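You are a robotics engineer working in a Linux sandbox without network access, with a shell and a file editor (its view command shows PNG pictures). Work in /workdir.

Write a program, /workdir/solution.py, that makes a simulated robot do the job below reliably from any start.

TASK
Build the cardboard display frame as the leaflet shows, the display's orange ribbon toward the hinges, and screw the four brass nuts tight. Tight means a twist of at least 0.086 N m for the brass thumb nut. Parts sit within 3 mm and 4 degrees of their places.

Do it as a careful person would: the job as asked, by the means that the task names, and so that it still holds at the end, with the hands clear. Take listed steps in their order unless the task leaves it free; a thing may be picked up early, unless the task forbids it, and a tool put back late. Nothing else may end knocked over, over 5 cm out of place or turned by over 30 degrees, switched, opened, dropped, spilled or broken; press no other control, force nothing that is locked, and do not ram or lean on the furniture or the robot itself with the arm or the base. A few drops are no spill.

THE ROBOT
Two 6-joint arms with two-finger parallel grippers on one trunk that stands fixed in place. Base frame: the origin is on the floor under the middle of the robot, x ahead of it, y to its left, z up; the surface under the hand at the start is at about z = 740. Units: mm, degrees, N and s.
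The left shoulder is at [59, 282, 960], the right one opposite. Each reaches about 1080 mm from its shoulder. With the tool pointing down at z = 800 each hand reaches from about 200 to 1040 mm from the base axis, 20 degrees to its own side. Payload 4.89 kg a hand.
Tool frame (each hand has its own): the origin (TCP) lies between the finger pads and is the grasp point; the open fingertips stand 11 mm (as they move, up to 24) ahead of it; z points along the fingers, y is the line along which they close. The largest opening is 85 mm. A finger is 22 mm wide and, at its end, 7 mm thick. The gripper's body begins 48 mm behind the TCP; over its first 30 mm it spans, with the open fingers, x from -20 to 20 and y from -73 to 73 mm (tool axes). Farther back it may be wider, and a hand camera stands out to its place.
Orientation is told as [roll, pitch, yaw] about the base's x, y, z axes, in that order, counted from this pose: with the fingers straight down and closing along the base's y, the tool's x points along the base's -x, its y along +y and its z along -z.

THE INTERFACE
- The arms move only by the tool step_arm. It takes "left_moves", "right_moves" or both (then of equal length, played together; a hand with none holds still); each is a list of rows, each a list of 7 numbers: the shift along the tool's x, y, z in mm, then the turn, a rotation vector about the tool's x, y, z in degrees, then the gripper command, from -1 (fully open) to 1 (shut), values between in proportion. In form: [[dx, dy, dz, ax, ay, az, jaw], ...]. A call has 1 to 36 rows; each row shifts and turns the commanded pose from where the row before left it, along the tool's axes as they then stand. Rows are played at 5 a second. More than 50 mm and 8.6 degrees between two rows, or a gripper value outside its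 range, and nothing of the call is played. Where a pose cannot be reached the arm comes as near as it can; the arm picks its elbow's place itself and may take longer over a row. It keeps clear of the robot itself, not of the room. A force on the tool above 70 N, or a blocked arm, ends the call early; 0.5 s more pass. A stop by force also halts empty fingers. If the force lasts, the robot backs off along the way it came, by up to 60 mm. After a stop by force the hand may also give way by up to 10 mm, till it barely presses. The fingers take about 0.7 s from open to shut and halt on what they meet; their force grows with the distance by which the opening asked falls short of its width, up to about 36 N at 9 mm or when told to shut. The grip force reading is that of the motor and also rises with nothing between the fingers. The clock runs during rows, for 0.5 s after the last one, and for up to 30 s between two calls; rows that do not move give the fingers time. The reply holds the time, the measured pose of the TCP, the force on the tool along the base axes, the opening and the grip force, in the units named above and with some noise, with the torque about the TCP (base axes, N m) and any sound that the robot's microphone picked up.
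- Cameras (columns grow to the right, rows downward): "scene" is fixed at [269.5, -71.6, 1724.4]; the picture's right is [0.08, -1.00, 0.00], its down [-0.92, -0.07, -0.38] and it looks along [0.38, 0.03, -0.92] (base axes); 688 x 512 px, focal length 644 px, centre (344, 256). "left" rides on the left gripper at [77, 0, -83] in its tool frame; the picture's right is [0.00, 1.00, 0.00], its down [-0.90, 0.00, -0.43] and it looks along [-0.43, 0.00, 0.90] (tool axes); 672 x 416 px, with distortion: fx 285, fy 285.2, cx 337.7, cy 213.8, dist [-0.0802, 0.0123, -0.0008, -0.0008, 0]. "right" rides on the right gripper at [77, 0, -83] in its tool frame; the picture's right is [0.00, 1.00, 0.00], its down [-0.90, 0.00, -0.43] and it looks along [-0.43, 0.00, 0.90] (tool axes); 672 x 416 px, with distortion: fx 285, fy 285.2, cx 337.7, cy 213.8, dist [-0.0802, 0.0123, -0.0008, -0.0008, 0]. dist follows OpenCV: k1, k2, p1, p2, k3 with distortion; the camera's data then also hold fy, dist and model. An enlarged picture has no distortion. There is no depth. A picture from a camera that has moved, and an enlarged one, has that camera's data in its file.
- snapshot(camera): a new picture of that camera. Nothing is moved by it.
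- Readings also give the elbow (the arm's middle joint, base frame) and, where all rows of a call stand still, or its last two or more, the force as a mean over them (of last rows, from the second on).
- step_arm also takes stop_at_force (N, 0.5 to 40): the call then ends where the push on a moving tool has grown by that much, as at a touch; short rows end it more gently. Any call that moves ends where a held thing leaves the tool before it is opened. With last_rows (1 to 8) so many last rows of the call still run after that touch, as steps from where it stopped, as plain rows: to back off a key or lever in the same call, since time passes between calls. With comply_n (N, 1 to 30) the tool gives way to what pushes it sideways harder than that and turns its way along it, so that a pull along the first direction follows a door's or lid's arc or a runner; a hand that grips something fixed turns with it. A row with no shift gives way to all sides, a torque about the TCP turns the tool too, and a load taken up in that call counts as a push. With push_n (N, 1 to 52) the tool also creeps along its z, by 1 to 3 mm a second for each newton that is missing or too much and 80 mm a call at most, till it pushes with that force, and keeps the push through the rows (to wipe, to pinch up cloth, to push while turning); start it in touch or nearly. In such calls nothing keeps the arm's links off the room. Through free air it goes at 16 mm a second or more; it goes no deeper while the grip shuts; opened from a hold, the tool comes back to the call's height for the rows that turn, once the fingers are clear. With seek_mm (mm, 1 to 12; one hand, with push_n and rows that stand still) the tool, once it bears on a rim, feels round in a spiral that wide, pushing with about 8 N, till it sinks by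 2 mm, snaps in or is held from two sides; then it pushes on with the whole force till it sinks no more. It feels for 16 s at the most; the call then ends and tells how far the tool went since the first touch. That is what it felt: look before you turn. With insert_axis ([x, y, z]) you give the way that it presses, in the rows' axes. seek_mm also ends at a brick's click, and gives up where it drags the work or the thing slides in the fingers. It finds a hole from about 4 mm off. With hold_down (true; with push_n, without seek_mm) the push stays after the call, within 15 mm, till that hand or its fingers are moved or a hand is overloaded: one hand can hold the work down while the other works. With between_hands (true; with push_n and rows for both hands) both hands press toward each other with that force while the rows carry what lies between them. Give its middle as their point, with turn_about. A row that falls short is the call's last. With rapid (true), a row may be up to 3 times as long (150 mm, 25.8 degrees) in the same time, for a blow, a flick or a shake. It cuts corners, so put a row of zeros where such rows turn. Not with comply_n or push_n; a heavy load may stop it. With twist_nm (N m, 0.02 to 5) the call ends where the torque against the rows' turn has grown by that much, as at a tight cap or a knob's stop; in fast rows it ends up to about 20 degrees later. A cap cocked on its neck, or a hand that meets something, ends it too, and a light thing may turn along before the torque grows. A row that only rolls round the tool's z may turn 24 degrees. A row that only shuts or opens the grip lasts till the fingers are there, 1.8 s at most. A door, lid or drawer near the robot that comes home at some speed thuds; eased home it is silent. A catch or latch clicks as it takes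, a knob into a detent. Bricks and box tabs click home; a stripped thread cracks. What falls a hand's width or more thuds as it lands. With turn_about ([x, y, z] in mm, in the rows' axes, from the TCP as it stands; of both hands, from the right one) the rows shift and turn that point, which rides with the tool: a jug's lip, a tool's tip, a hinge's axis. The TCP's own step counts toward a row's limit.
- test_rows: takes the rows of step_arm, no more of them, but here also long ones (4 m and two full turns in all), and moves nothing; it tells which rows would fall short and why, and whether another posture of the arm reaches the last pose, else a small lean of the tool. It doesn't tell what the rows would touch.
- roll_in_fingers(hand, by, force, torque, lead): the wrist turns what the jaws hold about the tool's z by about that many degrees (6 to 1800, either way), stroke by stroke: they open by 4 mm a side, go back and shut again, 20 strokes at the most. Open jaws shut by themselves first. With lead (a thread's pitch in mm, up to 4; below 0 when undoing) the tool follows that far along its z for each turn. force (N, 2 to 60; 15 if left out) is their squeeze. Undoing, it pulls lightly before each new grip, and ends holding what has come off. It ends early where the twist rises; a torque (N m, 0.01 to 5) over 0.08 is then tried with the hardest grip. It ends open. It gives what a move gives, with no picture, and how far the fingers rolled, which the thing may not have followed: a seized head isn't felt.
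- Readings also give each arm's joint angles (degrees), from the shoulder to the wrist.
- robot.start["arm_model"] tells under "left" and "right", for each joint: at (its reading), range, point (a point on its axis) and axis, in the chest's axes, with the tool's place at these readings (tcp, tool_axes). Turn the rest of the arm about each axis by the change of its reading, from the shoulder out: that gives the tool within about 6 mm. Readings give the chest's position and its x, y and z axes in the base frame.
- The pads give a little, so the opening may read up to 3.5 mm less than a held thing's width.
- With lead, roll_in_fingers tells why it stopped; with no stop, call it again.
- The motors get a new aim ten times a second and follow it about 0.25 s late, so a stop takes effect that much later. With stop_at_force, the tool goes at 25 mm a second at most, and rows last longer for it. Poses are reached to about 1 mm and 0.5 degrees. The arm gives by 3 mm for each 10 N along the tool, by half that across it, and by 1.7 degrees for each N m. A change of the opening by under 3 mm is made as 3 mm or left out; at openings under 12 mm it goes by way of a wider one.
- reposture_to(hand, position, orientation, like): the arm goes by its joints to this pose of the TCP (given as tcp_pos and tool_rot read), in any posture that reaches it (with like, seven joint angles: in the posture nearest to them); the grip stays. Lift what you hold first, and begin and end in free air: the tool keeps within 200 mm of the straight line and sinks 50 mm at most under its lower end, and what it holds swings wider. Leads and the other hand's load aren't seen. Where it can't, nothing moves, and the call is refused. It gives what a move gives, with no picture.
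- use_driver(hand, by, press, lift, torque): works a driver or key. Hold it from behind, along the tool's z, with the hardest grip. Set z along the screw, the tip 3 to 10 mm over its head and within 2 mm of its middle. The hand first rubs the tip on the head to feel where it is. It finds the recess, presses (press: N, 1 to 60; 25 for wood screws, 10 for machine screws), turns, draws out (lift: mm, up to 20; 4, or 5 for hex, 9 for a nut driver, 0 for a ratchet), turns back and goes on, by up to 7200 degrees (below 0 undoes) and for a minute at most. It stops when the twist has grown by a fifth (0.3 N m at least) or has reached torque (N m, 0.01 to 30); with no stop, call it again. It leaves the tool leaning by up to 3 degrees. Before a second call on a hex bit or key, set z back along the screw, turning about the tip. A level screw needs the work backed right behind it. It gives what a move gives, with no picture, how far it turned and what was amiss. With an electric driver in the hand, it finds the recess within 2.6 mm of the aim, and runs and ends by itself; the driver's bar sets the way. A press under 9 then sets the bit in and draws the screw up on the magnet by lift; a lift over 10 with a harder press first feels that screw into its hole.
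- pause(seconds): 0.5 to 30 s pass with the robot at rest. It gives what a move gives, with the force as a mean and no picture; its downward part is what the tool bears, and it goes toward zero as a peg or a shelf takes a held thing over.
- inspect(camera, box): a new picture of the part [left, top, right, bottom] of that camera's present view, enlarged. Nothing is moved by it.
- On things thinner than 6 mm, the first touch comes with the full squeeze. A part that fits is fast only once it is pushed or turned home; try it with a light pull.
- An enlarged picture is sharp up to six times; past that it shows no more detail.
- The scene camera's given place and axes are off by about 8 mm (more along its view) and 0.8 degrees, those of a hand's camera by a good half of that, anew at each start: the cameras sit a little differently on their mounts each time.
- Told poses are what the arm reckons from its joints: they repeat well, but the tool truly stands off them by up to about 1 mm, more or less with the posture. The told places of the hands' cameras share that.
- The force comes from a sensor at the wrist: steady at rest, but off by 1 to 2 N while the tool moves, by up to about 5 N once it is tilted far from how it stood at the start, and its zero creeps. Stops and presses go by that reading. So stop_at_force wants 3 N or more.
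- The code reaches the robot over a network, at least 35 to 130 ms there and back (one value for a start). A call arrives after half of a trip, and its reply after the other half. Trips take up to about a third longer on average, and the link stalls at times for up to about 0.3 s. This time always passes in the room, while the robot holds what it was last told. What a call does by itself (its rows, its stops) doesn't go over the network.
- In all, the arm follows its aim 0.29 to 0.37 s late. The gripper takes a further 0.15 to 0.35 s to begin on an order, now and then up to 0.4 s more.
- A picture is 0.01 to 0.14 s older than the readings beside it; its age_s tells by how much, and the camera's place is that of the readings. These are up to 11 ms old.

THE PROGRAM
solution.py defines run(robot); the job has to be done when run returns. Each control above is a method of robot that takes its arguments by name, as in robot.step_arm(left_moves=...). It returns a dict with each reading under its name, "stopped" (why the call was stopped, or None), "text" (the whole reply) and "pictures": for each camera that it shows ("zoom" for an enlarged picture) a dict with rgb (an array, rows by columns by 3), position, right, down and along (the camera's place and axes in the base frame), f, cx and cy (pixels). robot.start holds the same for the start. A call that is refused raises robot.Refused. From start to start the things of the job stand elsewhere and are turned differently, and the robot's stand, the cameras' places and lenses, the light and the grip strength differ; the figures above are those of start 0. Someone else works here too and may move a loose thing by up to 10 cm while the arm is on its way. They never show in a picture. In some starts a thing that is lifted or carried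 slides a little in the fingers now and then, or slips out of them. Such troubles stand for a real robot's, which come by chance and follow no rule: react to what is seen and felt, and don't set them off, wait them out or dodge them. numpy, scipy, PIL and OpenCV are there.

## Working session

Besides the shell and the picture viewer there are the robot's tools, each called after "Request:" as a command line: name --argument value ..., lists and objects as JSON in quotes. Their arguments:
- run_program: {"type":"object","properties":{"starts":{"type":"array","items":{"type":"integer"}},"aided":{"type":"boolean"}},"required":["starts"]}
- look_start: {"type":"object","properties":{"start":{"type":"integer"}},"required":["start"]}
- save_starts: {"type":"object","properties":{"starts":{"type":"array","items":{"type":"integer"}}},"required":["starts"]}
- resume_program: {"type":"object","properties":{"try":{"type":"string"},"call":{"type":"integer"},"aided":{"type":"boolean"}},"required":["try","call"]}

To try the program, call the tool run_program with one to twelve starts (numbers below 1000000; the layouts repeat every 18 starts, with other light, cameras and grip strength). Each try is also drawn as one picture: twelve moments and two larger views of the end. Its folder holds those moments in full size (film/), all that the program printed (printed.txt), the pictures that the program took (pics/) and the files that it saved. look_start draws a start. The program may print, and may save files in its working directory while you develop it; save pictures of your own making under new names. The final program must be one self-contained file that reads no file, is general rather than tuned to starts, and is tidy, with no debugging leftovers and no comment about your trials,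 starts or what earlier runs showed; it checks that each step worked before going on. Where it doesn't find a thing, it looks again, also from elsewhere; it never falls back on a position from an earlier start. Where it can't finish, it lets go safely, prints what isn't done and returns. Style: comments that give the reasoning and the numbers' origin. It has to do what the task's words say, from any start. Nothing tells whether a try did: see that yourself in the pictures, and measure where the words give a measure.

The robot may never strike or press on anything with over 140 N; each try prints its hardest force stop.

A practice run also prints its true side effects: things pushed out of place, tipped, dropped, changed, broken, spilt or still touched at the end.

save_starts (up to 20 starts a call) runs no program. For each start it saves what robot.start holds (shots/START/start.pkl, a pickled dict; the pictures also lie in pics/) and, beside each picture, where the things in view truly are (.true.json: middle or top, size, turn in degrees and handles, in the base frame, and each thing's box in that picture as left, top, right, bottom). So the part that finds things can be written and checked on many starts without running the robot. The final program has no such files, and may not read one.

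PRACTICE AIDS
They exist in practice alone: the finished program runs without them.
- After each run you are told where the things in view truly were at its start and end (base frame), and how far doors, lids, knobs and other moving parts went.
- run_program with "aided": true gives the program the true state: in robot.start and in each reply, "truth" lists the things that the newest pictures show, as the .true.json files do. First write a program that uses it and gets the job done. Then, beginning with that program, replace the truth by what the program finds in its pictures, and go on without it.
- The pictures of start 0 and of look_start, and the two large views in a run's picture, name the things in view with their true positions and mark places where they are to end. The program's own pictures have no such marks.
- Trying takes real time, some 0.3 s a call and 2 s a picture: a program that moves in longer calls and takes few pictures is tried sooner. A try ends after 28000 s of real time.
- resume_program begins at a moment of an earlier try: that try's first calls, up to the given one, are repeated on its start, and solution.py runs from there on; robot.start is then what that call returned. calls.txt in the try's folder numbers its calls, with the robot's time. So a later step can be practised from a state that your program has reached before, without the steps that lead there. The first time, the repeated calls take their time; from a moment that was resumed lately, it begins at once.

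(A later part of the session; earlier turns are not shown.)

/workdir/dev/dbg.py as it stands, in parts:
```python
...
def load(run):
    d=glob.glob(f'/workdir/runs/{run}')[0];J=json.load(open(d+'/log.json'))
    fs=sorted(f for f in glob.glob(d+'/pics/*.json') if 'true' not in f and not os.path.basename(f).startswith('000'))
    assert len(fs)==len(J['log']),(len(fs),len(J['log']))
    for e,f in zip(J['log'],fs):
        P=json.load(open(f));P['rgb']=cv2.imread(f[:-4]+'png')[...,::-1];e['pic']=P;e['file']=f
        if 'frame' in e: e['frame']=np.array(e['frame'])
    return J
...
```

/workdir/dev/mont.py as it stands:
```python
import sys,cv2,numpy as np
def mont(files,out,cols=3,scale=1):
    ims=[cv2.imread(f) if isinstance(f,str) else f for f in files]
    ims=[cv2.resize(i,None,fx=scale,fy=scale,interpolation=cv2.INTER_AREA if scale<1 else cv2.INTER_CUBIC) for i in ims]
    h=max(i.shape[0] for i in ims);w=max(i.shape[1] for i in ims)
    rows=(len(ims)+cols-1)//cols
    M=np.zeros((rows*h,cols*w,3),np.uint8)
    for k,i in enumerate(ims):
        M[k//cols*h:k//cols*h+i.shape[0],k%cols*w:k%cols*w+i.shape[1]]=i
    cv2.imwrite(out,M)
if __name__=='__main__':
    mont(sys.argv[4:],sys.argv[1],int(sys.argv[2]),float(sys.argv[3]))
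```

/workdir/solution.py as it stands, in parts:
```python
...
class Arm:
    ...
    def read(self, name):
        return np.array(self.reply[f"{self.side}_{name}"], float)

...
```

```bash
cd /workdir; cat src/e_layers.py
```

```text
# ---------------------------------------------------------------- laying the sheets and the display

# A way to take a part somewhere: the arm, its tool's pose in the part's frame, the part's goal.
Carry = namedtuple("Carry", "arm grasp goal")


def overlap(part, frame, other, other_frame):
    """Whether two parts' outlines, seen from above, come within 3 mm of each other."""
    boxes = [(tuple(f[:2, 3]), tuple(2 * p.half + 3.0), yaw_of(f)) for p, f in ((part, frame), (other, other_frame))]
    return cv2.rotatedRectangleIntersection(*boxes)[0] != cv2.INTERSECT_NONE


def corner_errors(part, frame, goal):
    """How far the part's corners lie from their places, in the goal's axes."""
    offset = inverse(goal) @ frame
    offset = offset @ flat_pose((0, 0, 0), wrap(yaw_of(offset), part.period) - yaw_of(offset))
    return carry(offset, part.corners) - part.corners


class Stacker:
    def __init__(self, bench):
        self.bench, self.room = bench, bench.room
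        # Where parts were taken from; others can be set aside there.
        self.vacated = []

    def lay_all(self):
        for part, top in LAYERS:
            for _ in range(7):
                self.bench.attempt(self.bring, part, top)
                if self.bench.attempt(self.check, part, top):
                    break
            else:
                return
            self.bench.level += 1

    def plan(self, part, source, goals, arms):
        """Ways to carry the part, best first. The fingers close across its width, 8 mm down its
        sides (7 on the display's 7.3 mm flange). To gain reach or to miss something, the hand
        may lean, or take it 22 mm off its middle, toward the camera so that this end stays in view."""
        depth = 7.0 if part is DISPLAY else 8.0
        goals = [goal @ flat_pose((0, 0, 0), yaw) for goal in goals for yaw in np.arange(0.0, 360.0, part.period)]
        options = []
        for arm, flip, lean, shift in itertools.product(arms, (0, 180), (0, -8, 8, -16, 16, -24, 24), (0, 22)):
            axes = tool_axes(flip, lean)
            tip = -shift * heading(flip) - (depth - 11.0 * abs(np.sin(np.radians(lean)))) * UP
            grasp = pose(tip - finger_reach(2 * part.half[1]) * axes[:, 2], axes)
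            for goal in goals:
                ends = (source @ grasp, goal @ grasp)
                if all(self.room.allows(arm, raised(end, height)) for end in ends for height in (0.0, 50.0)):
                    cost = sum(arm.strain(end) + abs(arm.posture(end)[1]) / 50 for end in ends)
                    options.append((cost + abs(lean) + shift / 3 + gap(source, goal)[1] / 10, Carry(arm, grasp, goal)))
        return [way for _, way in sorted(options, key=lambda option: option[0])]

    def bring(self, part, top):
        bench = self.bench
        if bench.stale or not bench.loose[part]:
            bench.survey(part)
        others = [(other, frame) for other in (BEZEL, FRAME, SPACER) if other is not part for frame in bench.loose[other]]
        if not bench.loose[part]:
            print(f"The {part.name} is not to be seen; it may lie under another part.")
            unmoved = [item for item in others if all(level_gap(item[1], place) > 35.0 for place in self.vacated)]
            return self.set_aside(*unmoved[0]) if unmoved else None
        sources = sorted(bench.loose[part], key=lambda source: sum(overlap(part, source, *item) for item in others))
        for other, frame in others:
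            # Sheets rest higher than the display, so where they overlap it they lie on top.
            if part is DISPLAY and overlap(part, sources[0], other, frame):
                self.set_aside(other, frame)
        for source in sources:
            for way in self.plan(part, source, [raised(bench.plate, top)], bench.arms)[:1]:
                arm = bench.use(way.arm)
                arm.opening = FULL_OPEN
                bench.measure_stack(arm)
                held, goal = self.pick(arm, part, source, [raised(bench.plate, top)])
                return self.place(arm, part, held, goal)
        raise Trouble(f"the {part.name} lies out of reach")

    def set_aside(self, part, source):
        bench = self.bench
        lying = [(other, frame) for other, frames in bench.loose.items() for frame in frames]
        places = [place for place in self.vacated if not any(overlap(SPACER, place, *item) for item in lying)]
        ways = self.plan(part, source, places, bench.arms)
        if not ways:
            raise Trouble(f"there is no place within reach to set the {part.name} aside")
        arm = bench.use(ways[0].arm)
        held, goal = self.pick(arm, part, source, places)
        goal = raised(goal, part.thickness - SPACER.thickness)
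        arm.travel(raised(goal, 25.0) @ inverse(held), hang=8.0)
        arm.lower(raised(goal, -2.0) @ inverse(self.held_pose(arm, part, held)), 4.0)
        self.release(arm, part)
        bench.loose[part].append(goal)

    def sight(self, part, view, guess, radius):
        """The parts of this kind that the view shows near the guess, level or aslant."""
        for height in (0.0, 14.0, -12.0):
            plan = Plan([view], guess[:3, 3] + height * UP, radius + 85.0, 1.5)
            for guess_here, slant in itertools.product(part.matches(plan, 3), ((0, 0), (0, 10), (0, -10), (16, 0), (-16, 0))):
                frame, share = part.confirm([view], guess_here @ nudge([0, 0, 0, *slant, 0]), (8.0, 6.0) + part.reaches)
                if share and level_gap(frame, guess) < radius:
                    yield frame

    def pick(self, arm, part, guess, goals):
        """Takes up the part. Gives its pose in the tool's frame, and the goal that suits this grip."""
        bench, width = self.bench, 2 * part.half[1]
        arm.opening = min(FULL_OPEN, width + 14.0)
        ways = self.plan(part, guess, goals, [arm])
        yaw = yaw_of(guess @ ways[0].grasp) + 180.0 if ways else arm.bearing(guess[:3, 3])
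        arm.travel(self.room.viewpoint(arm, guess[:3, 3], 130.0, yaw))
        frame = next(self.sight(part, arm.look(carry(guess, part.corners), 45.0), guess, 45.0), None)
        if frame is None:
            raise Trouble(f"the {part.name} is no longer where it was seen")
        log("sighted", part.name, fmt(frame))  #D
        self.room.include(carry(frame, part.corners))
        tried, seen = [], frame
        for way in self.plan(part, frame, goals, [arm]):
            if any(abs(way.grasp[0, 3] - x) < 12.0 for x in tried):
                continue
            tried.append(way.grasp[0, 3])
            arm.travel(raised(seen @ way.grasp, 35.0))
            seen, share = part.confirm([arm.look(carry(seen, part.corners), 10.0)], seen)
            log("   over", arm.side, fmt(seen), "share %.2f" % share, "grasp", fmt(way.grasp))  #D
            if not share:
                raise Trouble(f"the {part.name} is no longer where it was seen")
            arm.settle(raised(seen @ way.grasp, 30.0), within=0.9)
            if arm.lower(seen @ way.grasp, 4.0):
                if carry(inverse(seen), fingertips(arm.tool, arm.opening))[:, 2].min() > -2.2:
                    arm.rise(30.0)
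                    continue
                # The tips stand on something low enough; as they close they reach out further.
                arm.rise(finger_reach(width) - finger_reach(arm.opening))
            # 4 mm under the width gives 18 N: firm, and far from crushing the card.
            if abs(arm.grip(width - 4.0) - width) > 2.5:
                raise Trouble(f"the fingers closed to {arm.read('grip_width')} mm, not on the {part.name}")
            arm.way_back, held = arm.tool, inverse(arm.tool) @ seen
            arm.rise(35.0)
            bench.loose[part] = [other for other in bench.loose[part] if other is not guess]
            if part is not DISPLAY and tilt_of(seen) < 2.0 and level_gap(seen, bench.plate) > 120.0:
                self.vacated.append(seen)
            return self.held_pose(arm, part, held), way.goal
        raise Trouble(f"the fingers find no free place on the {part.name}")

    @staticmethod
    def held_pose(arm, part, held):
        """Where the part lies in the hand now; it may have slid."""
        view = arm.look(carry(arm.tool @ held, part.corners), 10.0)
        frame, share = part.confirm([view], arm.tool_at(view) @ held, (8.0,) + part.reaches)
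        log("   held", fmt(inverse(arm.tool_at(view)) @ frame), "share %.2f" % share, "w", arm.read("grip_width"), arm.read("grip_force"))  #D
        if not share:
            raise Trouble(f"the {part.name} is not in the hand as it was")
        return inverse(arm.tool_at(view)) @ frame

    def check_studs(self, arm, part, held, goal):
        """With the load in hand, stops just short, where the camera sees two studs past its end."""
        plate = self.bench.plate
        over = arm.cleared(goal @ inverse(held), hang=8.0)
        eye = carry(inverse(plate), (over @ arm.mount @ arm.correction)[:3, 3])
        side = np.sign(plate[:3, 0] @ over[:3, 0])
        end = np.array([side * part.half[0], 0.0, (over @ held)[2, 3] - plate[2, 3]])
        hidden = side * (eye[0] + (end[0] - eye[0]) * (eye[2] - STUD_TOP) / (eye[2] - end[2]))
        arm.travel(pose(-side * plate[:3, 0] * max(0.0, hidden + 7.0 - HOLES[0, 0])) @ over, hang=8.0)
        studs = Studs(HOLES[HOLES[:, 0] * side > 0])
        seen, share = fit([arm.look(carry(plate, studs.tips), 10.0)], studs, plate,
                          conditions=lambda frame: np.append(lies_level(frame), 3.0 * (frame[2, 3] - plate[2, 3])))
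        shift = (carry(seen, studs.tips) - carry(plate, studs.tips)).mean(0)
        log("   near studs", shift.round(2), "yaw %.2f share %.2f" % (wrap(yaw_of(seen) - yaw_of(plate)), share))  #D
        if share < 0.3 or np.linalg.norm(shift) > 1.5:
            raise Trouble("the plate has moved since it was measured")
        arm.move(over)

    def place(self, arm, part, held, goal):
        bench = self.bench
        self.check_studs(arm, part, held, goal)
        tips_z = bench.plate[2, 3] + STUD_TOP
        for retries in range(3, -1, -1):
            held = self.held_pose(arm, part, held)
            seated = goal @ inverse(held)
            # The fingertips stand below a sheet, so it is let go a little high and slides the rest.
            spare = fingertips(seated, arm.read("grip_width"))[:, 2].min() - bench.plate[2, 3] - bench.stack_top
            target = raised(seated, -1.0 if part is DISPLAY else max(0.0, 0.7 - spare))
            hover = raised(seated, 9.0 if part is DISPLAY else tips_z + 2.5 + part.thickness - goal[2, 3])
            if arm.lower(hover, 5.0):
                raise Trouble(f"the {part.name} met something above its place")
            arm.settle(hover)
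            log("   hover", corner_errors(part, arm.tool @ held, goal)[:, :2].round(2).tolist())  #D
            touched = arm.lower(arm.aim @ inverse(hover) @ target, 6.0)
            short = arm.tool[2, 3] - target[2, 3]
            entered = tips_z - (arm.tool @ held)[2, 3] + part.thickness
            log("   lowered: touched", touched, "short %.1f entered %.1f" % (short, entered), corner_errors(part, arm.tool @ held, goal)[:, :2].round(2).tolist())  #D
            # A sheet that binds with the studs already in its holes frees itself when let go.
            if not touched or short < 3.0 or (part is not DISPLAY and entered > (5.0 if retries > 1 else 1.5)):
                return self.release(arm, part)
            arm.rise(hover[2, 3] + 2.0 - arm.aim[2, 3])
        raise Trouble(f"the {part.name} does not go down into its place")

    @staticmethod
    def release(arm, part):
        arm.way_back = None
        arm.grip(min(FULL_OPEN, 2 * part.half[1] + 12.0))
        arm.rise(25.0)

    def check(self, part, top):
        """Tells whether the part lies in its place. A sheet that hangs on the studs is pressed
        home; a part that lies on the stack in any other way is set aside, to be brought anew."""
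        bench = self.bench
        arm = bench.use(bench.active)
        for presses in range(3):
            arm.opening = FULL_OPEN
            view = bench.view_stack(arm)
            measured = bench.fit_plate(arm, view)
            goal = raised(bench.plate, top)
            # The layer below may be of the same kind; it lies a whole sheet lower.
            frame = next((frame for frame in self.sight(part, view, goal, 70.0) if frame[2, 3] > goal[2, 3] - 1.8), None)
            if frame is None:
                log("check: absent", part.name)  #D
                return False
            errors = corner_errors(part, frame, goal)
            # The frames' windows leave the display 1.2 mm all round.
            aligned = measured and np.abs(errors[:, :2]).max() < (0.9 if part is DISPLAY else 1.5)
            log("check", part.name, errors.round(2).tolist(), aligned)  #D
            if aligned and errors[:, 2].max() < 1.5:
                return True
            if part is DISPLAY or presses == 2 or np.abs(errors[:, :2]).max() > 3.0:
                break
            self.press(arm, frame, goal)
        print(f"The {part.name} lies amiss on the stack.")
        self.set_aside(part, frame)
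        return False

    def press(self, arm, frame, goal):
        """Shut fingers press lightly on each end bar, between the studs; the higher end first."""
        arm.opening = 0.0
        for spot in sorted(carry(frame, [[-69.5, 0.0, 0.0], [69.5, 0.0, 0.0]]), key=lambda point: -point[2]):
            bearing = arm.bearing(spot)
            axes = tool_axes(bearing + wrap(yaw_of(goal) + 90.0 - bearing, 180.0))
            tool = pose([*spot[:2], goal[2, 3] + finger_reach(0.0)], axes)
            arm.travel(arm.cleared(tool))
            arm.lower(raised(tool, -2.0), 7.0)
            arm.rise(20.0)
```

```bash
cd /workdir; cat src/f_nuts.py; cat dev/dbg.py
```

```text
# ---------------------------------------------------------------- the nuts

NUT_OPENING, NUT_SQUEEZE = 27.0, 11.0
# Leans at which camera and knuckles stay clear of the table.
LEANS = np.arange(-25.0, 51.0, 5.0)
# A stroke uses nearly the whole range of the last joint, in rows of 24 degrees.
STROKE_ROWS = 13
STROKE_ADVANCE = NUT_PITCH * STROKE_ROWS * 24.0 / 360.0
SEATED = LAYERS[-1][1] - NUT_BOTTOM
# Well over the 0.086 N m asked, for the sensor's error; under the 0.2 at which the pads slip.
FINAL_TWIST = 0.14


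def nut_depth(axis_z):
    """How far a nut reaches below its middle, for this upward part of its axis."""
    slant = np.sqrt(1.0 - np.minimum(axis_z ** 2, 1.0))
    return np.maximum(NUT_TOP * np.abs(axis_z) + 7.6 * slant, -NUT_BOTTOM * axis_z + 5.2 * slant)


def keeps(reference, level_weight, height_weight):
    """Conditions for a fit from one view: the nut stays near this place, and keeps this axis."""
    def conditions(frame):
        shift = (frame[:3, 3] - reference[:3, 3]) * [level_weight, level_weight, height_weight]
        return np.concatenate([shift, 0.15 * np.degrees(frame[:3, 2] - reference[:3, 2])])
    return conditions


class Ground:
    """How far each place around a nut is from anything but bare table."""

    def __init__(self, views, nut, table_z):
        plans = [Plan([view], np.array([*nut[:2, 3], table_z + 2.0]), 160.0, 2.0) for view in views]
        self.points = plans[0].points
        # Fingers and shadows move between the views; what lies on the table does not.
        clutter = np.all([plan.clutter() for plan in plans], axis=0)
        clutter &= np.linalg.norm(self.points[..., :2] - nut[:2, 3], axis=-1) > 10.0
        clutter = ndimage.binary_opening(clutter, np.ones((2, 2)))
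        self.room = 2.0 * ndimage.distance_transform_edt(np.pad(~clutter, 1))[1:-1, 1:-1]

    def crowding(self, point, yaw):
        """How much stands where the open fingers would come down."""
        feet = carry(flat_pose(point, yaw), grid_points((-11, -4, 4, 11), (-20, -15, -10, 10, 15, 20)))
        index = np.rint((feet - self.points[0, 0])[:, :2] / 2.0).astype(int)
        return np.maximum(0.0, 4.0 - self.room[index[:, 0], index[:, 1]]).mean()

    def free_places(self, near):
        """Bare places with room for the fingers, the roomy and near ones first."""
        points, room = self.points[::4, ::4].reshape(-1, 3), self.room[::4, ::4].ravel()
        score = np.minimum(room, 40.0) - 0.08 * np.linalg.norm(points - near, axis=1)
        return [points[index] for index in np.argsort(-score) if room[index] > 20.0]


class Fastener:
    def __init__(self, bench):
        self.bench, self.room = bench, bench.room
        self.spots, self.misses = [], []
        self.begun, self.tight = set(), set()

    def fasten_all(self):
        """All four nuts are begun before any is tightened. The frame lies loose on the table,
        so for the tightening one hand holds it down while the other turns."""
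        bench = self.bench
        for _ in range(30):
            if len(self.begun) < len(HOLES) and bench.attempt(self.next_nut) is False:
                break
        left, right = bench.arms
        right_end = 1 if bench.plate[1, 0] < 0 else -1
        for worker, holder, end in ((right, left, right_end), (left, right, -right_end)):
            for _ in range(4):
                studs = [k for k in sorted(self.begun - self.tight) if HOLES[k, 0] * end > 0]
                if studs:
                    bench.attempt(self.tighten_end, worker, holder, end, studs)

    def stud(self, k, height):
        return carry(self.bench.plate, HOLES[k] + height * UP)

    def find_spots(self):
        """Places off the finished studs that may be nuts, and have not been looked at in vain twice."""
        bench = self.bench
        for views in bench.overviews():
            plate = bench.renew_plate(views, bench.table_plan(views, 2.0))
            taken = [carry(plate, HOLES[k] + SEATED * UP) for k in self.begun]
            spots = [spot for spot in NUT.spots(bench.table_plan(views, 1.0))
                     if all(np.linalg.norm(np.cross(unit(spot - views[0].eye), spot - nut)) > 16.0 for nut in taken)
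                     and np.linalg.norm(spot - plate[:3, 3]) < 450.0]
            self.spots = sorted((spot for spot in spots if self.missed(spot) < 2), key=self.missed)
            log("spots", [s[:2].round().tolist() for s in self.spots])  #D
            if self.spots:
                break
        bench.stale = False

    def missed(self, spot):
        return sum(np.linalg.norm(spot - miss) < 15.0 for miss in self.misses)

    def next_nut(self):
        """Takes one nut a step further: onto a stud, or first upright and within easy reach.
        Gives False when there is none left to be found."""
        bench = self.bench
        if bench.stale or not self.spots or self.missed(self.spots[0]):
            self.find_spots()
        if not self.spots:
            return False
        spot = self.spots.pop(0)
        arm = bench.use(min(bench.arms, key=lambda arm: arm.strain(pose(spot + 60.0 * UP, TOOL_DOWN)) - arm.outward * spot[1] / 100))
        self.misses.append(spot)
        nut, views = self.sight(arm, spot)
        self.misses.pop()
        free = [k for k in range(len(HOLES)) if k not in self.begun]
        if nut[2, 3] > bench.plate[2, 3] + SEATED - 2.0:
            bench.measure_stack(arm)
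            if any(np.linalg.norm(self.stud(k, 0.0)[:2] - nut[:2, 3]) < 2.0 and self.on_stud(arm, k) is not None for k in range(len(HOLES))):
                return True
        ground = Ground(views, nut, bench.table_z)
        studs = [k for k in free if self.room.allows(arm, self.turning_pose(arm, self.stud(k, 70.0)))]
        direct = self.grips(arm, nut, ground, [0.0]) if tilt_of(nut) < 6.0 and studs else []
        if direct:
            held = self.pick(arm, nut, direct)[0]
            self.begin(arm, held, max(studs, key=lambda k: -arm.outward * self.stud(k, 0.0)[1] * (len(free) > 2)))
        else:
            self.lay_anew(arm, ground, *self.pick(arm, nut, self.grips(arm, nut, ground, LEANS)))
        return True

    def sight(self, arm, spot):
        """The nut's pose from two sides, which also tells a nut from a drawing of one."""
        arm.opening = FULL_OPEN
        wides, nears, points = [], [], []
        for swing in (-50.0, 50.0):
            arm.travel(self.room.viewpoint(arm, spot, 105.0, arm.bearing(spot) + swing))
            wides.append(arm.look([spot], 110.0))
            seen = NUT.spots(Plan(wides[-1:], spot, 60.0, 1.0))
            spot = min(seen, key=lambda point, spot=spot: np.linalg.norm(point - spot), default=None)
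            if spot is None:
                raise Trouble("no nut lies where one seemed to be")
            points.append(spot)
            nears.append(arm.look([spot], 22.0))
        middle, miss = crossing([view.eye for view in wides], points)
        nut, share = NUT.find_pose(nears, middle)
        log("nut", arm.side, fmt(nut), "share %.2f miss %.1f" % (share, miss), middle.round(1))  #D
        if share < 0.6 or not 1.0 < nut[2, 3] - self.bench.table_z < 50.0:
            raise Trouble("what seemed to be a nut does not show as one from close by")
        self.room.include(nut[:3, 3] + NUT_RADIUS * heading(np.arange(0.0, 360.0, 45.0)))
        return nut, wides

    def grips(self, arm, nut, ground, leans):
        """Grips across the knurl, best first: the tool's pose, and the lean at which to set the nut
        down again. A change of lean between taking and setting down tips the nut by as much."""
        middle, axis = nut[:3, 3], nut[:3, 2]
        standing = abs(axis[2]) > 0.97
        support = middle[2] - nut_depth(axis[2])
        # On the peg strip, 8 mm high, the fingertips stay above the pegs' 6 mm.
        floor = support + (6.8 if 5.0 < support - self.bench.table_z < 11.0 else 0.8)
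        azimuth = np.degrees(np.arctan2(axis[1], axis[0]))
        along_knurl = np.linspace(-NUT_TOP, NUT_TOP, 10)
        options = []
        for yaw in np.arange(0.0, 360.0, 15.0) if standing else (azimuth, azimuth + 180.0):
            crowding = ground.crowding(middle, yaw)
            tipped = np.degrees(np.arctan2(axis @ heading(yaw), axis[2]))
            for lean, aside in itertools.product(leans, (0.0, -3.0, 3.0, -6.0, 6.0) if len(leans) > 1 else (0.0,)):
                sin, cos = np.sin(np.radians(lean)), np.cos(np.radians(lean))
                depth = min(3.5 if standing else 5.0, (middle[2] - floor - 11.0 * abs(sin) - aside * sin) / cos)
                covered = (depth + along_knurl * np.cos(np.radians(tipped - lean)) > 0.0).sum()
                if covered < 5:
                    continue
                left = np.radians(np.abs(wrap(tipped + LEANS - lean)))
                sin, cos = np.sin(np.radians(LEANS)), np.cos(np.radians(LEANS))
                fall = np.maximum(0.0, depth * cos + 11.0 * np.abs(sin) + aside * sin - nut_depth(np.cos(left)))
                costs = np.degrees(left) + 1.5 * fall + 0.1 * np.abs(LEANS)
                axes = tool_axes(yaw, lean)
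                tool = pose(middle - axes @ [aside, 0.0, finger_reach(2 * NUT_RADIUS) - depth], axes)
                cost = costs.min() - covered + 0.1 * abs(lean) + 0.3 * abs(aside) + 15.0 * crowding
                options.append((cost + abs(wrap(yaw - arm.bearing(middle) - 40.0)) / 100, tool, LEANS[costs.argmin()]))
        chosen = []
        for _, tool, lean in sorted(options, key=lambda option: option[0]):
            distinct = all(abs(tool[:3, 1] @ other[:3, 1]) < 0.8 for other, _ in chosen)
            if distinct and self.room.allows(arm, tool) and self.room.allows(arm, raised(tool, 40.0)):
                chosen.append((tool, lean))
        return chosen

    def pick(self, arm, nut, grips):
        """Takes up the nut with the first grip that finds room. Gives the nut's pose in the tool's
        frame and that grip's lean for setting down."""
        for tool, lean in grips:
            arm.opening = NUT_OPENING
            arm.travel(raised(tool, 25.0))
            seen, share = fit([arm.look([nut[:3, 3]], 20.0)], NUT, nut, conditions=keeps(nut, 0.0, 3.0))
            log("   over nut", fmt(seen), "share %.2f" % share, "tool", fmt(tool), "put lean", lean)  #D
            if share < 0.55 or gap(seen, nut)[0] > 4.0:
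                raise Trouble("the nut is no longer where it was seen")
            tool = pose(seen[:3, 3] - nut[:3, 3]) @ tool
            arm.settle(raised(tool, 20.0), within=0.7)
            if arm.lower(tool, 4.0):
                if arm.tool[2, 3] > tool[2, 3] + 1.8:
                    arm.rise(25.0)
                    continue
                arm.rise(0.8)
            arm.settle(pose([*tool[:2, 3], arm.tool[2, 3]], tool[:3, :3]), within=0.7, tries=1)
            # 5 mm under the knurl's width gives about 18 N.
            if not 13.5 < arm.grip(NUT_SQUEEZE) < 17.0:
                raise Trouble(f"the fingers closed to {arm.read('grip_width')} mm, not on the nut")
            arm.way_back, held = arm.tool, inverse(arm.tool) @ seen
            held[1, 3] = 0.0
            arm.rise(30.0)
            return self.held_pose(arm, held), lean
        raise Trouble("the fingers find no way to the nut")

    @staticmethod
    def held_pose(arm, held, depth_weight=0.5):
        """Where the nut lies in the hand now. One view tells its distance poorly, so it is taken
        to lie as deep between the pads as it did, as far as the picture allows."""
        view = arm.look([carry(arm.tool, held[:3, 3])], 20.0)
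        expected = arm.tool_at(view) @ held
        frame, share = fit([view], NUT, expected, (4.0,) + NUT.reaches, keeps(expected, 0.0, depth_weight))
        free = fit([view], NUT, frame)[0]  #D
        log("   nut held", fmt(inverse(arm.tool_at(view)) @ frame), "share %.2f" % share, "was", held[:3, 3].round(2), "free", fmt(inverse(arm.tool_at(view)) @ free), "w", arm.read("grip_width"), arm.read("grip_force"))  #D
        if share < 0.5:
            raise Trouble("the nut is not in the hand as it was")
        return inverse(arm.tool_at(view)) @ frame

    def lay_anew(self, arm, ground, held, lean):
        """Sets the nut down on bare table near the plate, from where it is taken again."""
        bench = self.bench
        for place in ground.free_places(bench.plate[:3, 3])[:150]:
            if min(other.strain(pose(place + 60.0 * UP, TOOL_DOWN)) for other in bench.arms) > 0.0:
                continue
            for swing in sorted(range(-150, 151, 30), key=abs):
                axes = tool_axes(yaw_of(arm.aim) + 180.0 + swing, lean)
                tool = pose(place - axes @ held[:3, 3], axes)
                lowest = min(fingertips(tool, 2 * NUT_RADIUS)[:, 2].min(), place[2] - nut_depth((tool @ held)[2, 2]))
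                tool = raised(tool, bench.table_z - lowest)
                if self.room.allows(arm, tool) and self.room.allows(arm, raised(tool, 55.0)):
                    log("   lay anew", fmt(tool), "nut", fmt(tool @ held))  #D
                    arm.travel(raised(tool, 20.0), hang=6.0)
                    arm.lower(raised(tool, -3.0), 3.5)
                    arm.way_back = None
                    arm.grip(NUT_OPENING + 6.0)
                    arm.rise(30.0)
                    self.spots.insert(0, place + 8.0 * UP)
                    return
        raise Trouble("there is no free place to set the nut down")

    @staticmethod
    def turning_pose(arm, point):
        """Fingers down, the last joint wound back for a whole stroke."""
        return pose(point, tool_axes(arm.bearing(point) + 12.0 * STROKE_ROWS))

    def begin(self, arm, held, k):
        """Sets the nut on the stud, whose tip enters it by 3 mm, and gives it two strokes."""
        self.bench.measure_stack(arm)
        tip = self.stud(k, STUD_TOP)
        over = self.turning_pose(arm, tip - NUT_BOTTOM * UP)
        arm.travel(raised(over @ pose(-held[:3, 3]), 9.0), hang=6.0)
        for felt in range(4):
            held = self.held_pose(arm, held, 3.0 if felt else 0.5)
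            if (over @ held)[2, 2] < np.cos(np.radians(6.0)):
                raise Trouble("the nut lies aslant in the fingers")
            touching = over @ pose(-held[:3, 3])
            arm.settle(raised(touching, 3.0))
            touched = arm.lower(raised(arm.aim, -10.0), 4.0)
            sunk = touching[2, 3] - arm.tool[2, 3]
            log("   on stud", k, "touched", touched, "sunk %.2f" % sunk, (arm.tool[:2, 3] - touching[:2, 3]).round(2), arm.read("wrist_force"))  #D
            if not touched:
                raise Trouble("the nut met no stud")
            if sunk > 1.5:
                break
            # It stood on the tip, which tells how deep it really lies between the pads.
            held[2, 3] -= sunk
            arm.rise(7.0)
        else:
            raise Trouble("the nut does not go onto the stud")
        arm.way_back = None
        self.wind(arm, 2, held[:3, 3])
        arm.rise(25.0)
        if self.on_stud(arm, k) is None:
            raise Trouble("the nut does not sit on its stud")

    @staticmethod
    def wind(arm, strokes, centre=(0.0, 0.0, 0.0)):
        """Turns the nut clockwise, stroke by stroke, following its thread down, until it resists.
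        centre is the nut's place in the tool's frame. Ends open; tells whether it resisted."""
        def rolls(angle, advance):
            return [arm.aim @ pose(centre) @ nudge([0, 0, advance * t, 0, 0, angle * STROKE_ROWS * t]) @ inverse(pose(centre))
                    for t in np.arange(1, STROKE_ROWS + 1) / STROKE_ROWS]

        for stroke in range(strokes):
            if stroke and arm.play(rolls(-24.0, 0.0)):
                raise Trouble(f"the open hand was stopped beside the nut ({arm.reply['stopped']})")
            if arm.opening != NUT_SQUEEZE and not 13.5 < arm.grip(NUT_SQUEEZE) < 17.5:
                raise Trouble(f"the fingers closed to {arm.read('grip_width')} mm, not on the nut")
            # Running down takes up to 0.05 N m.
            stopped = arm.play(rolls(24.0, STROKE_ADVANCE), twist_nm=0.09)
            log("   stroke", stroke, arm.tool[:3, 3].round(1), arm.read("wrist_force"), arm.read("wrist_torque"), arm.read("grip_width"))  #D
            arm.grip(NUT_OPENING)
            if stopped:
                return True
        return False

    def on_stud(self, arm, k):
        """The pose of the nut that stands upright on this stud, or None. Notes which it was."""
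        middle = self.stud(k, SEATED + 3.0)
        arm.opening = max(arm.opening, NUT_OPENING + 16.0)
        arm.travel(self.room.viewpoint(arm, middle, 65.0, yaw_of(arm.aim) + 180.0))
        nut, share = fit([arm.look([middle], 20.0)], NUT, pose(middle), (4.0,) + NUT.reaches, keeps(pose(middle), 1.0, 0.0))
        log("   nut on stud", k, fmt(inverse(self.bench.plate @ pose(HOLES[k])) @ nut), "share %.2f" % share)  #D
        if share < 0.5 or level_gap(nut, pose(middle)) > 2.0 or tilt_of(nut) > 6.0:
            self.begun.discard(k)
            return None
        self.begun.add(k)
        return nut

    def hold_frame(self, arm, end):
        """Shut fingertips press with 10 N on the bezel's end bar, between two studs. The hand leans
        45 degrees outward, which leaves the other one room to turn."""
        plate = self.bench.plate
        arm.opening = 0.0
        for swing, (yaw, roll) in itertools.product((0, -25, 25, -50, 50), ((90, 45), (-90, -45))):
            axes = tool_axes(yaw_of(plate) + 90.0 * (1 + end) + swing + yaw, 0.0, roll)
            tool = pose(carry(plate, [64.0 * end, 0.0, 0.0]) - finger_reach(0.0) * axes[:, 2], axes)
            tool = raised(tool, plate[2, 3] + self.bench.stack_top - fingertips(tool, 0.0)[:, 2].min())
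            if self.room.allows(arm, raised(tool, 8.0)) and self.room.allows(arm, raised(tool, 35.0)):
                arm.travel(arm.cleared(tool))
                touched = arm.lower(raised(tool, -5.0), 4.0)
                log("holder", arm.side, touched, fmt(arm.tool), "vs", fmt(tool))  #D
                if not touched or abs(arm.tool[2, 3] - tool[2, 3]) > 5.0:
                    raise Trouble("the holding hand does not find the bezel's top")
                arm.play([arm.aim] * 5, push_n=10.0, hold_down=True, insert_axis=(-axes[2]).round(4).tolist())
                return
        raise Trouble(f"the {arm.side} hand cannot reach the frame to hold it")

    def tighten_end(self, worker, holder, end, studs):
        bench = self.bench
        if bench.stale:
            views = next(bench.overviews())
            bench.renew_plate(views, bench.table_plan(views, 2.0))
            bench.stale = False
        bench.use(worker).opening = FULL_OPEN
        bench.measure_stack(worker, end)
        self.hold_frame(holder, -end)
        for k in studs:
            worker.opening = FULL_OPEN
            bench.measure_stack(worker, end)
            self.tighten(worker, k)
        bench.park(worker)
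        holder.rise(30.0)

    def tighten(self, arm, k):
        """Runs the nut down and twists it tight. It counts as tight when the wrist has felt the
        twist and the picture shows the nut down on the bezel."""
        twisted = False
        for _ in range(5):
            nut = self.on_stud(arm, k)
            if nut is None:
                raise Trouble("a nut is missing from its stud")
            left = nut[2, 3] - self.bench.plate[2, 3] - SEATED
            if twisted and left < 0.9:
                self.tight.add(k)
                return
            # The fingertips end 1 mm above the knurl's lower rim.
            tool = self.turning_pose(arm, nut[:3, 3] + (finger_reach(2 * NUT_RADIUS) - 3.5) * UP)
            arm.opening = NUT_OPENING
            arm.travel(raised(tool, 15.0))
            if arm.lower(tool, 4.0):
                raise Trouble("the fingers met something beside the nut")
            arm.settle(tool)
            twisted = self.wind(arm, int(max(left, 0.0) / STROKE_ADVANCE) + 2)
            if twisted:
                # From the last joint's middle, with the hardest grip.
                arm.move(pose(arm.aim[:3, 3], tool_axes(arm.bearing(nut[:3, 3]) + 60.0)))
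                stopped = arm.call("roll_in_fingers", hand=arm.side, by=120.0, force=36.0, torque=FINAL_TWIST, lead=NUT_PITCH)
                log("   final", [l for l in arm.reply["text"].split("\n") if l.startswith(("fingers", "strokes", "stopped"))])  #D
                arm.aim, twisted = arm.tool, "torque asked" in (stopped or "")
                arm.grip(NUT_OPENING)
            arm.rise(25.0)
        raise Trouble("a nut does not come tight")


def run(robot):
    bench = Bench(robot)
    fastener = Fastener(bench)
    if all(any(bench.attempt(bench.calibrate, arm) for _ in range(4)) for arm in bench.arms):
        Stacker(bench).lay_all()
    if bench.level == len(LAYERS):
        fastener.fasten_all()
    for arm in bench.arms:
        bench.attempt(bench.park, arm)
    undone = [f"lay the {part.name}" for part, _ in LAYERS[bench.level:]]
    if len(fastener.tight) < len(HOLES):
        undone.append(f"screw {len(HOLES) - len(fastener.tight)} of the nuts tight")
    log("end")  #D
    print("Not done: " + ", ".join(undone) + "." if undone else "The frame is built and its four nuts are tight.")
import sys,json,pickle,time,glob,os
sys.path.insert(0,'/workdir/dev')
from mont import mont
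for _f in sorted(glob.glob('/workdir/src/[a-z]_*.py')): exec(compile(open(_f).read(),_f,'exec'))
np.set_printoptions(suppress=True,linewidth=200)
def pic(run,n):
    f=glob.glob(f'/workdir/runs/{run}*/pics/{n:03d}_*.json')
    f=[x for x in f if 'true' not in x][0]
    P=json.load(open(f));P['rgb']=cv2.imread(f[:-4]+'png')[...,::-1];return P
def fmt(T): return '%s yaw %.2f tilt %.2f'%(T[:3,3].round(2),yaw_of(T),tilt_of(T))
def draw(v,part=None,frame=None,reach=1.2,s=1.5,gain=1.0):
    im=cv2.resize(np.clip(v.rgb[...,::-1]*gain,0,255).astype(np.uint8),None,fx=s,fy=s,interpolation=cv2.INTER_CUBIC)
    if part is not None:
        e=part.edges(v,frame,reach)
        dots(im,v.project(carry(frame,e.points)),(255,0,0),s)
        dots(im,e.pixels,(0,255,255),s)
    return im
def dots(im,px,col,s,r=1.2):
    for p in np.reshape(px,(-1,2)):
        if np.all(np.abs(p)<5000): cv2.circle(im,tuple(np.rint(((p+.5)*s-.5)*16).astype(int).tolist()),int(r*16),col,-1,cv2.LINE_AA,4)
def load(run):
    d=glob.glob(f'/workdir/runs/{run}')[0];J=json.load(open(d+'/log.json'))
    fs=sorted(f for f in glob.glob(d+'/pics/*.json') if 'true' not in f and not os.path.basename(f).startswith('000'))
    assert len(fs)==len(J['log']),(len(fs),len(J['log']))
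    for e,f in zip(J['log'],fs):
        P=json.load(open(f));P['rgb']=cv2.imread(f[:-4]+'png')[...,::-1];e['pic']=P;e['file']=f
        if 'frame' in e: e['frame']=np.array(e['frame'])
    return J
DATA=[18,19,20,21,23,27,28,29,30,32,33,35]
CORR={int(k):nudge(np.array(v)) for k,v in json.load(open('/workdir/dev/corr.json')).items()}
```

```bash
cd /workdir; cat > dev/names.py <<'EOF'
import ast,builtins,symtable,sys
src=open('/workdir/solution.py').read()
t=symtable.symtable(src,'s','exec')
g={s.get_name() for s in t.get_symbols() if s.is_assigned() or s.is_imported() or s.is_namespace()}
used=set()
def walk(tb):
    for s in tb.get_symbols():
        if s.is_referenced() and (s.is_global()):
            used.add(s.get_name())
            if s.get_name() not in g and not hasattr(builtins,s.get_name()): print('undefined',s.get_name(),'in',tb.get_name(),tb.get_lineno())
        if tb.get_type()=='function' and s.is_local() and s.is_assigned() and not s.is_referenced() and not s.is_parameter() and s.get_name()!='_':
            def free(tb2,n): return any(any(x.get_name()==n and x.is_free() for x in c.get_symbols()) or free(c,n) for c in tb2.get_children())
            if not free(tb,s.get_name()): print('unused local',s.get_name(),tb.get_name(),tb.get_lineno())
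    for c in tb.get_children(): walk(c)
walk(t)
print('unused globals',g-used)
tree=ast.parse(src)
attrs={n.attr for n in ast.walk(tree) if isinstance(n,ast.Attribute) and isinstance(n.ctx,ast.Load)}
for c in [n for n in tree.body if isinstance(n,ast.ClassDef)]:
    for f in c.body:
        if isinstance(f,ast.FunctionDef) and f.name not in attrs and not f.name.startswith('__'): print('unused method',c.name,f.name)
print('max line',max(len(l) for l in src.splitlines() if not l.endswith('#D')))
EOF
python dev/names.py; ls shots/4 shots/4/pics; python - <<'EOF'
import json
J=json.load(open('/workdir/shots/4/pics/000_scene.true.json'))
print(json.dumps(J)[:2500])
EOF
cat dev/lay.py
```

```text
unused local points shows_faces 373
unused local colour shows_faces 373
unused local out contour 499
unused local hull edges 511
unused local tile tile_boxes 838
unused local lying set_aside 1102
unused local plate find_spots 1341
unused local taken find_spots 1341
unused globals {'run'}
max line 141
shots/4:
pics
start.pkl

shots/4/pics:
000_left.json
000_left.png
000_left.true.json
000_right.json
000_right.png
000_right.true.json
000_scene.json
000_scene.png
000_scene.true.json
{"time_s": 0.0, "things": [{"name": "oak back plate", "centre": [628.0, -64.0, 756.0], "size": [154.0, 96.0, 32.0], "yaw": -44.0, "tilt": 0, "foot_top_z": [740.0, 772.0], "box": [339, 205, 443, 290]}, {"name": "brown spacer sheet", "centre": [426.0, -8.0, 754.0], "size": [154.0, 78.0, 4.0], "yaw": -47.0, "tilt": 0, "foot_top_z": [752.0, 756.0], "box": [215, 199, 319, 286]}, {"name": "brown spacer sheet", "centre": [837.0, -128.0, 754.0], "size": [154.0, 78.0, 4.0], "yaw": -41.0, "tilt": 0, "foot_top_z": [752.0, 756.0], "box": [473, 205, 578, 287]}, {"name": "white frame sheet", "centre": [766.0, -211.0, 754.0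], "size": [154.0, 78.0, 4.0], "yaw": -42.0, "tilt": 0, "foot_top_z": [752.0, 756.0], "box": [447, 263, 555, 349]}, {"name": "white frame sheet", "centre": [509.0, 65.0, 754.0], "size": [154.0, 78.0, 4.0], "yaw": -47.0, "tilt": 0, "foot_top_z": [752.0, 756.0], "box": [253, 147, 355, 232]}, {"name": "green bezel sheet", "centre": [591.0, 138.0, 754.0], "size": [154.0, 78.0, 4.0], "yaw": -48.0, "tilt": 0, "foot_top_z": [752.0, 756.0], "box": [289, 101, 390, 179]}, {"name": "display panel", "centre": [725.0, 6.0, 747.0], "size": [120.0, 48.0, 14.0], "yaw": -54.0, "tilt": 0, "foot_top_z": [740.0, 754.0], "box": [400, 158, 474, 222]}, {"name": "brass thumb nut", "centre": [479.0, -165.0, 746.0], "size": [16.0, 16.0, 12.0], "yaw": -100.0, "tilt": 0, "foot_top_z": [740.0, 752.0], "box": [317, 320, 327, 330]}, {"name": "brass thumb nut", "centre": [394.0, -105.0, 746.0], "size": [16.0, 16.0, 12.0], "yaw": -57.0, "tilt": 0, "foot_top_z": [740.0, 752.0], "box": [257, 299, 267, 309]}, {"name": "brass thumb nut", "centre": [712.0, -272.0, 746.0], "size": [16.0, 16.0, 12.0], "yaw": -60.0, "tilt": 0, "foot_top_z": [740.0, 752.0], "box": [475, 346, 486, 356]}, {"name": "brass thumb nut", "centre": [624.0, -311.0, 746.0], "size": [16.0, 16.0, 12.0], "yaw": -87.0, "tilt": 0, "foot_top_z": [740.0, 752.0], "box": [430, 385, 440, 395]}, {"name": "sheet rest", "centre": [509.0, 65.0, 746.0], "size": [124.0, 300.0, 12.0], "yaw": -48.0, "tilt": 0, "foot_top_z": [740.0, 752.0], "box": [250, 114, 361, 283]}, {"name": "frame leaflet", "centre": [826.0, 136.0, 873.0], "size": [420.0, 193.0, 265.0], "yaw": -46.0, "tilt": 0, "foot_top_z": [740.0, 1005.0], "box": [338, 0, 665, 211]}, {"name": "mailer left front ear", "centre": [833.0, -496.0, 741.0], "handles": [[822.0, -480.0, 741.0]], "moves": "turns",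 "axis": [0.71, 0.71, 0.0], "pivot": [849.0, -515.0, 741.0], "now": -0.0, "shut
exec(open('/workdir/dev/dbg.py').read())
for n in range(18):
    T=[]
    for c in ('scene','left','right'):
        for t in json.load(open(f'shots/{n}/pics/000_{c}.true.json'))['things']:
            if not any(u['name']==t['name'] and u['centre']==t['centre'] for u in T): T.append(t)
    p=[t for t in T if 'oak' in t['name']]
    lf=[t for t in T if 'frame leaflet' in t['name']]
    if not p: print(n,'no plate');continue
    P=flat_pose(p[0]['centre'],p[0]['yaw'])@pose([0,-8,0])
    s=f"{n} plate {P[:2,3].round()} {p[0]['yaw']}"
    if lf:
        Lf=flat_pose(lf[0]['centre'],lf[0]['yaw'])@pose([0,-96.5,0]); r=inverse(P)@Lf
        s+=f" foot {r[:2,3].round()} dyaw {yaw_of(r):.0f} size {lf[0]['size']}"
        s+=' nuts(leaflet frame) '+' '.join(str(carry(inverse(Lf),t['centre'])[:2].round().astype(int).tolist()) for t in T if 'nut' in t['name'])
    print(s)
    print('     ',' '.join(t['name'][:5]+str(carry(inverse(P),t['centre'])[:2].round().astype(int).tolist()) for t in T if t['name'][:5] in('brown','white','green','displ','peg s')))
```

Request:
run_program --starts '[4]'

```text
start 4: the program ran to its end; ended at 175 s after 139 calls; force stops 0; side effects: none; picture: runs/015_start4/film.png
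truly, at the start (base frame, mm): oak back plate middle [628.0, -64.0, 756.0], turned -44.0 degrees; brown spacer sheet middle [426.0, -8.0, 754.0], turned -47.0 degrees; brown spacer sheet middle [837.0, -128.0, 754.0], turned -41.0 degrees; white frame sheet middle [766.0, -211.0, 754.0], turned -42.0 degrees; white frame sheet middle [509.0, 65.0, 754.0], turned -47.0 degrees; green bezel sheet middle [591.0, 138.0, 754.0], turned -48.0 degrees; display panel middle [725.0, 6.0, 747.0], turned -54.0 degrees; brass thumb nut middle [479.0, -165.0, 746.0], turned -100.0 degrees; brass thumb nut middle [394.0, -105.0, 746.0], turned -57.0 degrees; brass thumb nut middle [712.0, -272.0, 746.0], turned -60.0 degrees; brass thumb nut middle [624.0, -311.0, 746.0], turned -87.0 degrees; sheet rest middle [509.0, 65.0, 746.0], turned -48.0 degrees; frame leaflet middle [826.0, 136.0, 873.0], turned -46.0 degrees; mailer left front ear middle [833.0, -496.0, 741.0], turned to -0.0 degrees (shut 90.0, open 0.0); mailer left inner wall middle [839.0, -379.0, 741.0], turned to 0.0 degrees (shut 90.0, open 0.0); mailer left wall top middle [863.0, -403.0, 741.0], turned to 0.0 degrees (shut 90.0, open 0.0)
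truly, at the end (base frame, mm): oak back plate middle [628.0, -64.0, 756.0], turned -44.0 degrees; brown spacer sheet middle [426.0, -8.0, 754.0], turned -47.0 degrees; brown spacer sheet middle [837.0, -128.0, 754.0], turned -41.0 degrees; white frame sheet middle [766.0, -211.0, 754.0], turned -42.0 degrees; white frame sheet middle [509.0, 65.0, 754.0], turned -47.0 degrees; green bezel sheet middle [591.0, 138.0, 754.0], turned -48.0 degrees; display panel middle [725.0, 6.0, 747.0], turned -54.0 degrees; brass thumb nut middle [479.0, -165.0, 746.0], turned -100.0 degrees; brass thumb nut middle [394.0, -105.0, 746.0], turned -57.0 degrees; brass thumb nut middle [712.0, -272.0, 746.0], turned -60.0 degrees; brass thumb nut middle [624.0, -311.0, 746.0], turned -87.0 degrees; door middle [440.0, 793.0, 999.0], turned to 0.0 degrees (shut 0.0, open 100.0); peg strip middle [552.0, -148.0, 747.0], turned -45.0 degrees
truly, parts that move: mailer left front ear turns from 90 (shut) to 0 (open) degrees: -0 at the start, -0 to -0 on the way, -0 at the end; mailer left inner wall turns from 90 (shut) to 0 (open) degrees: 0 at the start, 0 to 0 on the way, 0 at the end; mailer left wall top turns from 90 (shut) to 0 (open) degrees: 0 at the start, 0 to 0 on the way, 0 at the end; door turns from 0 (shut) to 100 (open) degrees: 0 at the start, 0 to 0 on the way, 0 at the end; mailer left outer wall turns from 90 (shut) to 0 (open) degrees: -0 at the start, -0 to -0 on the way, -0 at the end
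white frame': [array([ 785., -207.]), array([529.,  70.])], 'green bezel': [array([611., 143.])]}
32/17 calibrated left brown spacer 8 [-1.82 -2.71  1.26] [-0.27 -0.1  -0.09] [425.74  -7.75 755.26] yaw 133.09 tilt 0.09 [(202, 0.14), (202, 0.06), (172, 0.08), (191, 0.16), (189, 0.1), (202, 0.11), (195, 0.1), (194, 0.12)]
59/25 calibrated right brown spacer 8 [-3.91 -7.63 -4.41] [-0.6  -0.12 -0.2 ] [444.18   5.53 754.37] yaw 132.98 tilt 1.69 [(71, 0.39), (81, 0.09), (67, 0.23), (60, 0.27), (89, 0.29), (82, 0.12), (58, 0.23), (80, 0.24)]
Noticed: the views of the brown spacer disagree.
59/25 TROUBLE in calibrate
67/34 overview plate [642.16 -65.08 740.27] yaw -43.77 tilt 0.05
67/34 survey {'brown spacer': [array([446.,  -2.]), array([ 856., -124.])], 'display': [array([745.,  10.])], 'white frame': [array([ 785., -207.]), array([529.,  70.])], 'green bezel': [array([611., 143.])]}
95/42 calibrated right brown spacer 8 [-1.   -8.26 -3.94] [-0.74 -0.75 -0.21] [443.66   5.78 754.02] yaw 133.04 tilt 1.18 [(67, 0.3), (80, 0.09), (87, 0.27), (61, 0.6), (60, 0.64), (82, 0.08), (47, 0.08), (78, 0.18)]
Noticed: the views of the brown spacer disagree.
95/42 TROUBLE in calibrate
103/51 overview plate [642.15 -65.01 740.11] yaw -43.78 tilt 0.05
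103/51 survey {'brown spacer': [array([446.,  -2.]), array([ 856., -124.])], 'display': [array([745.,  10.])], 'white frame': [array([ 785., -207.]), array([529.,  70.])], 'green bezel': [array([611., 143.])]}
131/59 calibrated right brown spacer 8 [-2.81 -5.46 -4.65] [-0.2  -0.36 -0.16] [443.6    5.66 754.56] yaw 133.16 tilt 0.16 [(77, 0.15), (83, 0.05), (85, 0.09), (75, 0.13), (65, 0.09), (88, 0.05), (54, 0.15), (82, 0.11)]
Noticed: the views of the brown spacer disagree.
131/59 TROUBLE in calibrate
139/68 overview plate [642.15 -65.04 740.2 ] yaw -43.78 tilt 0.05
139/68 survey {'brown spacer': [array([446.,  -2.]), array([ 856., -124.])], 'display': [array([745.,  10.])], 'white frame': [array([ 785., -207.]), array([529.,  70.])], 'green bezel': [array([611., 143.])]}
166/76 calibrated right brown spacer 8 [-3.74 -7.23 -4.64] [-0.52 -0.14 -0.04] [444.15   5.86 754.67] yaw 132.97 tilt 1.50 [(73, 0.33), (89, 0.1), (84, 0.54), (57, 0.23), (77, 0.34), (82, 0.08), (44, 0.1), (79, 0.17)]
Noticed: the views of the brown spacer disagree.
166/76 TROUBLE in calibrate
175/76 end
Not done: lay the brown spacer, lay the brown spacer, lay the display, lay the white frame, lay the white frame, lay the green bezel, screw 4 of the nuts tight.
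```

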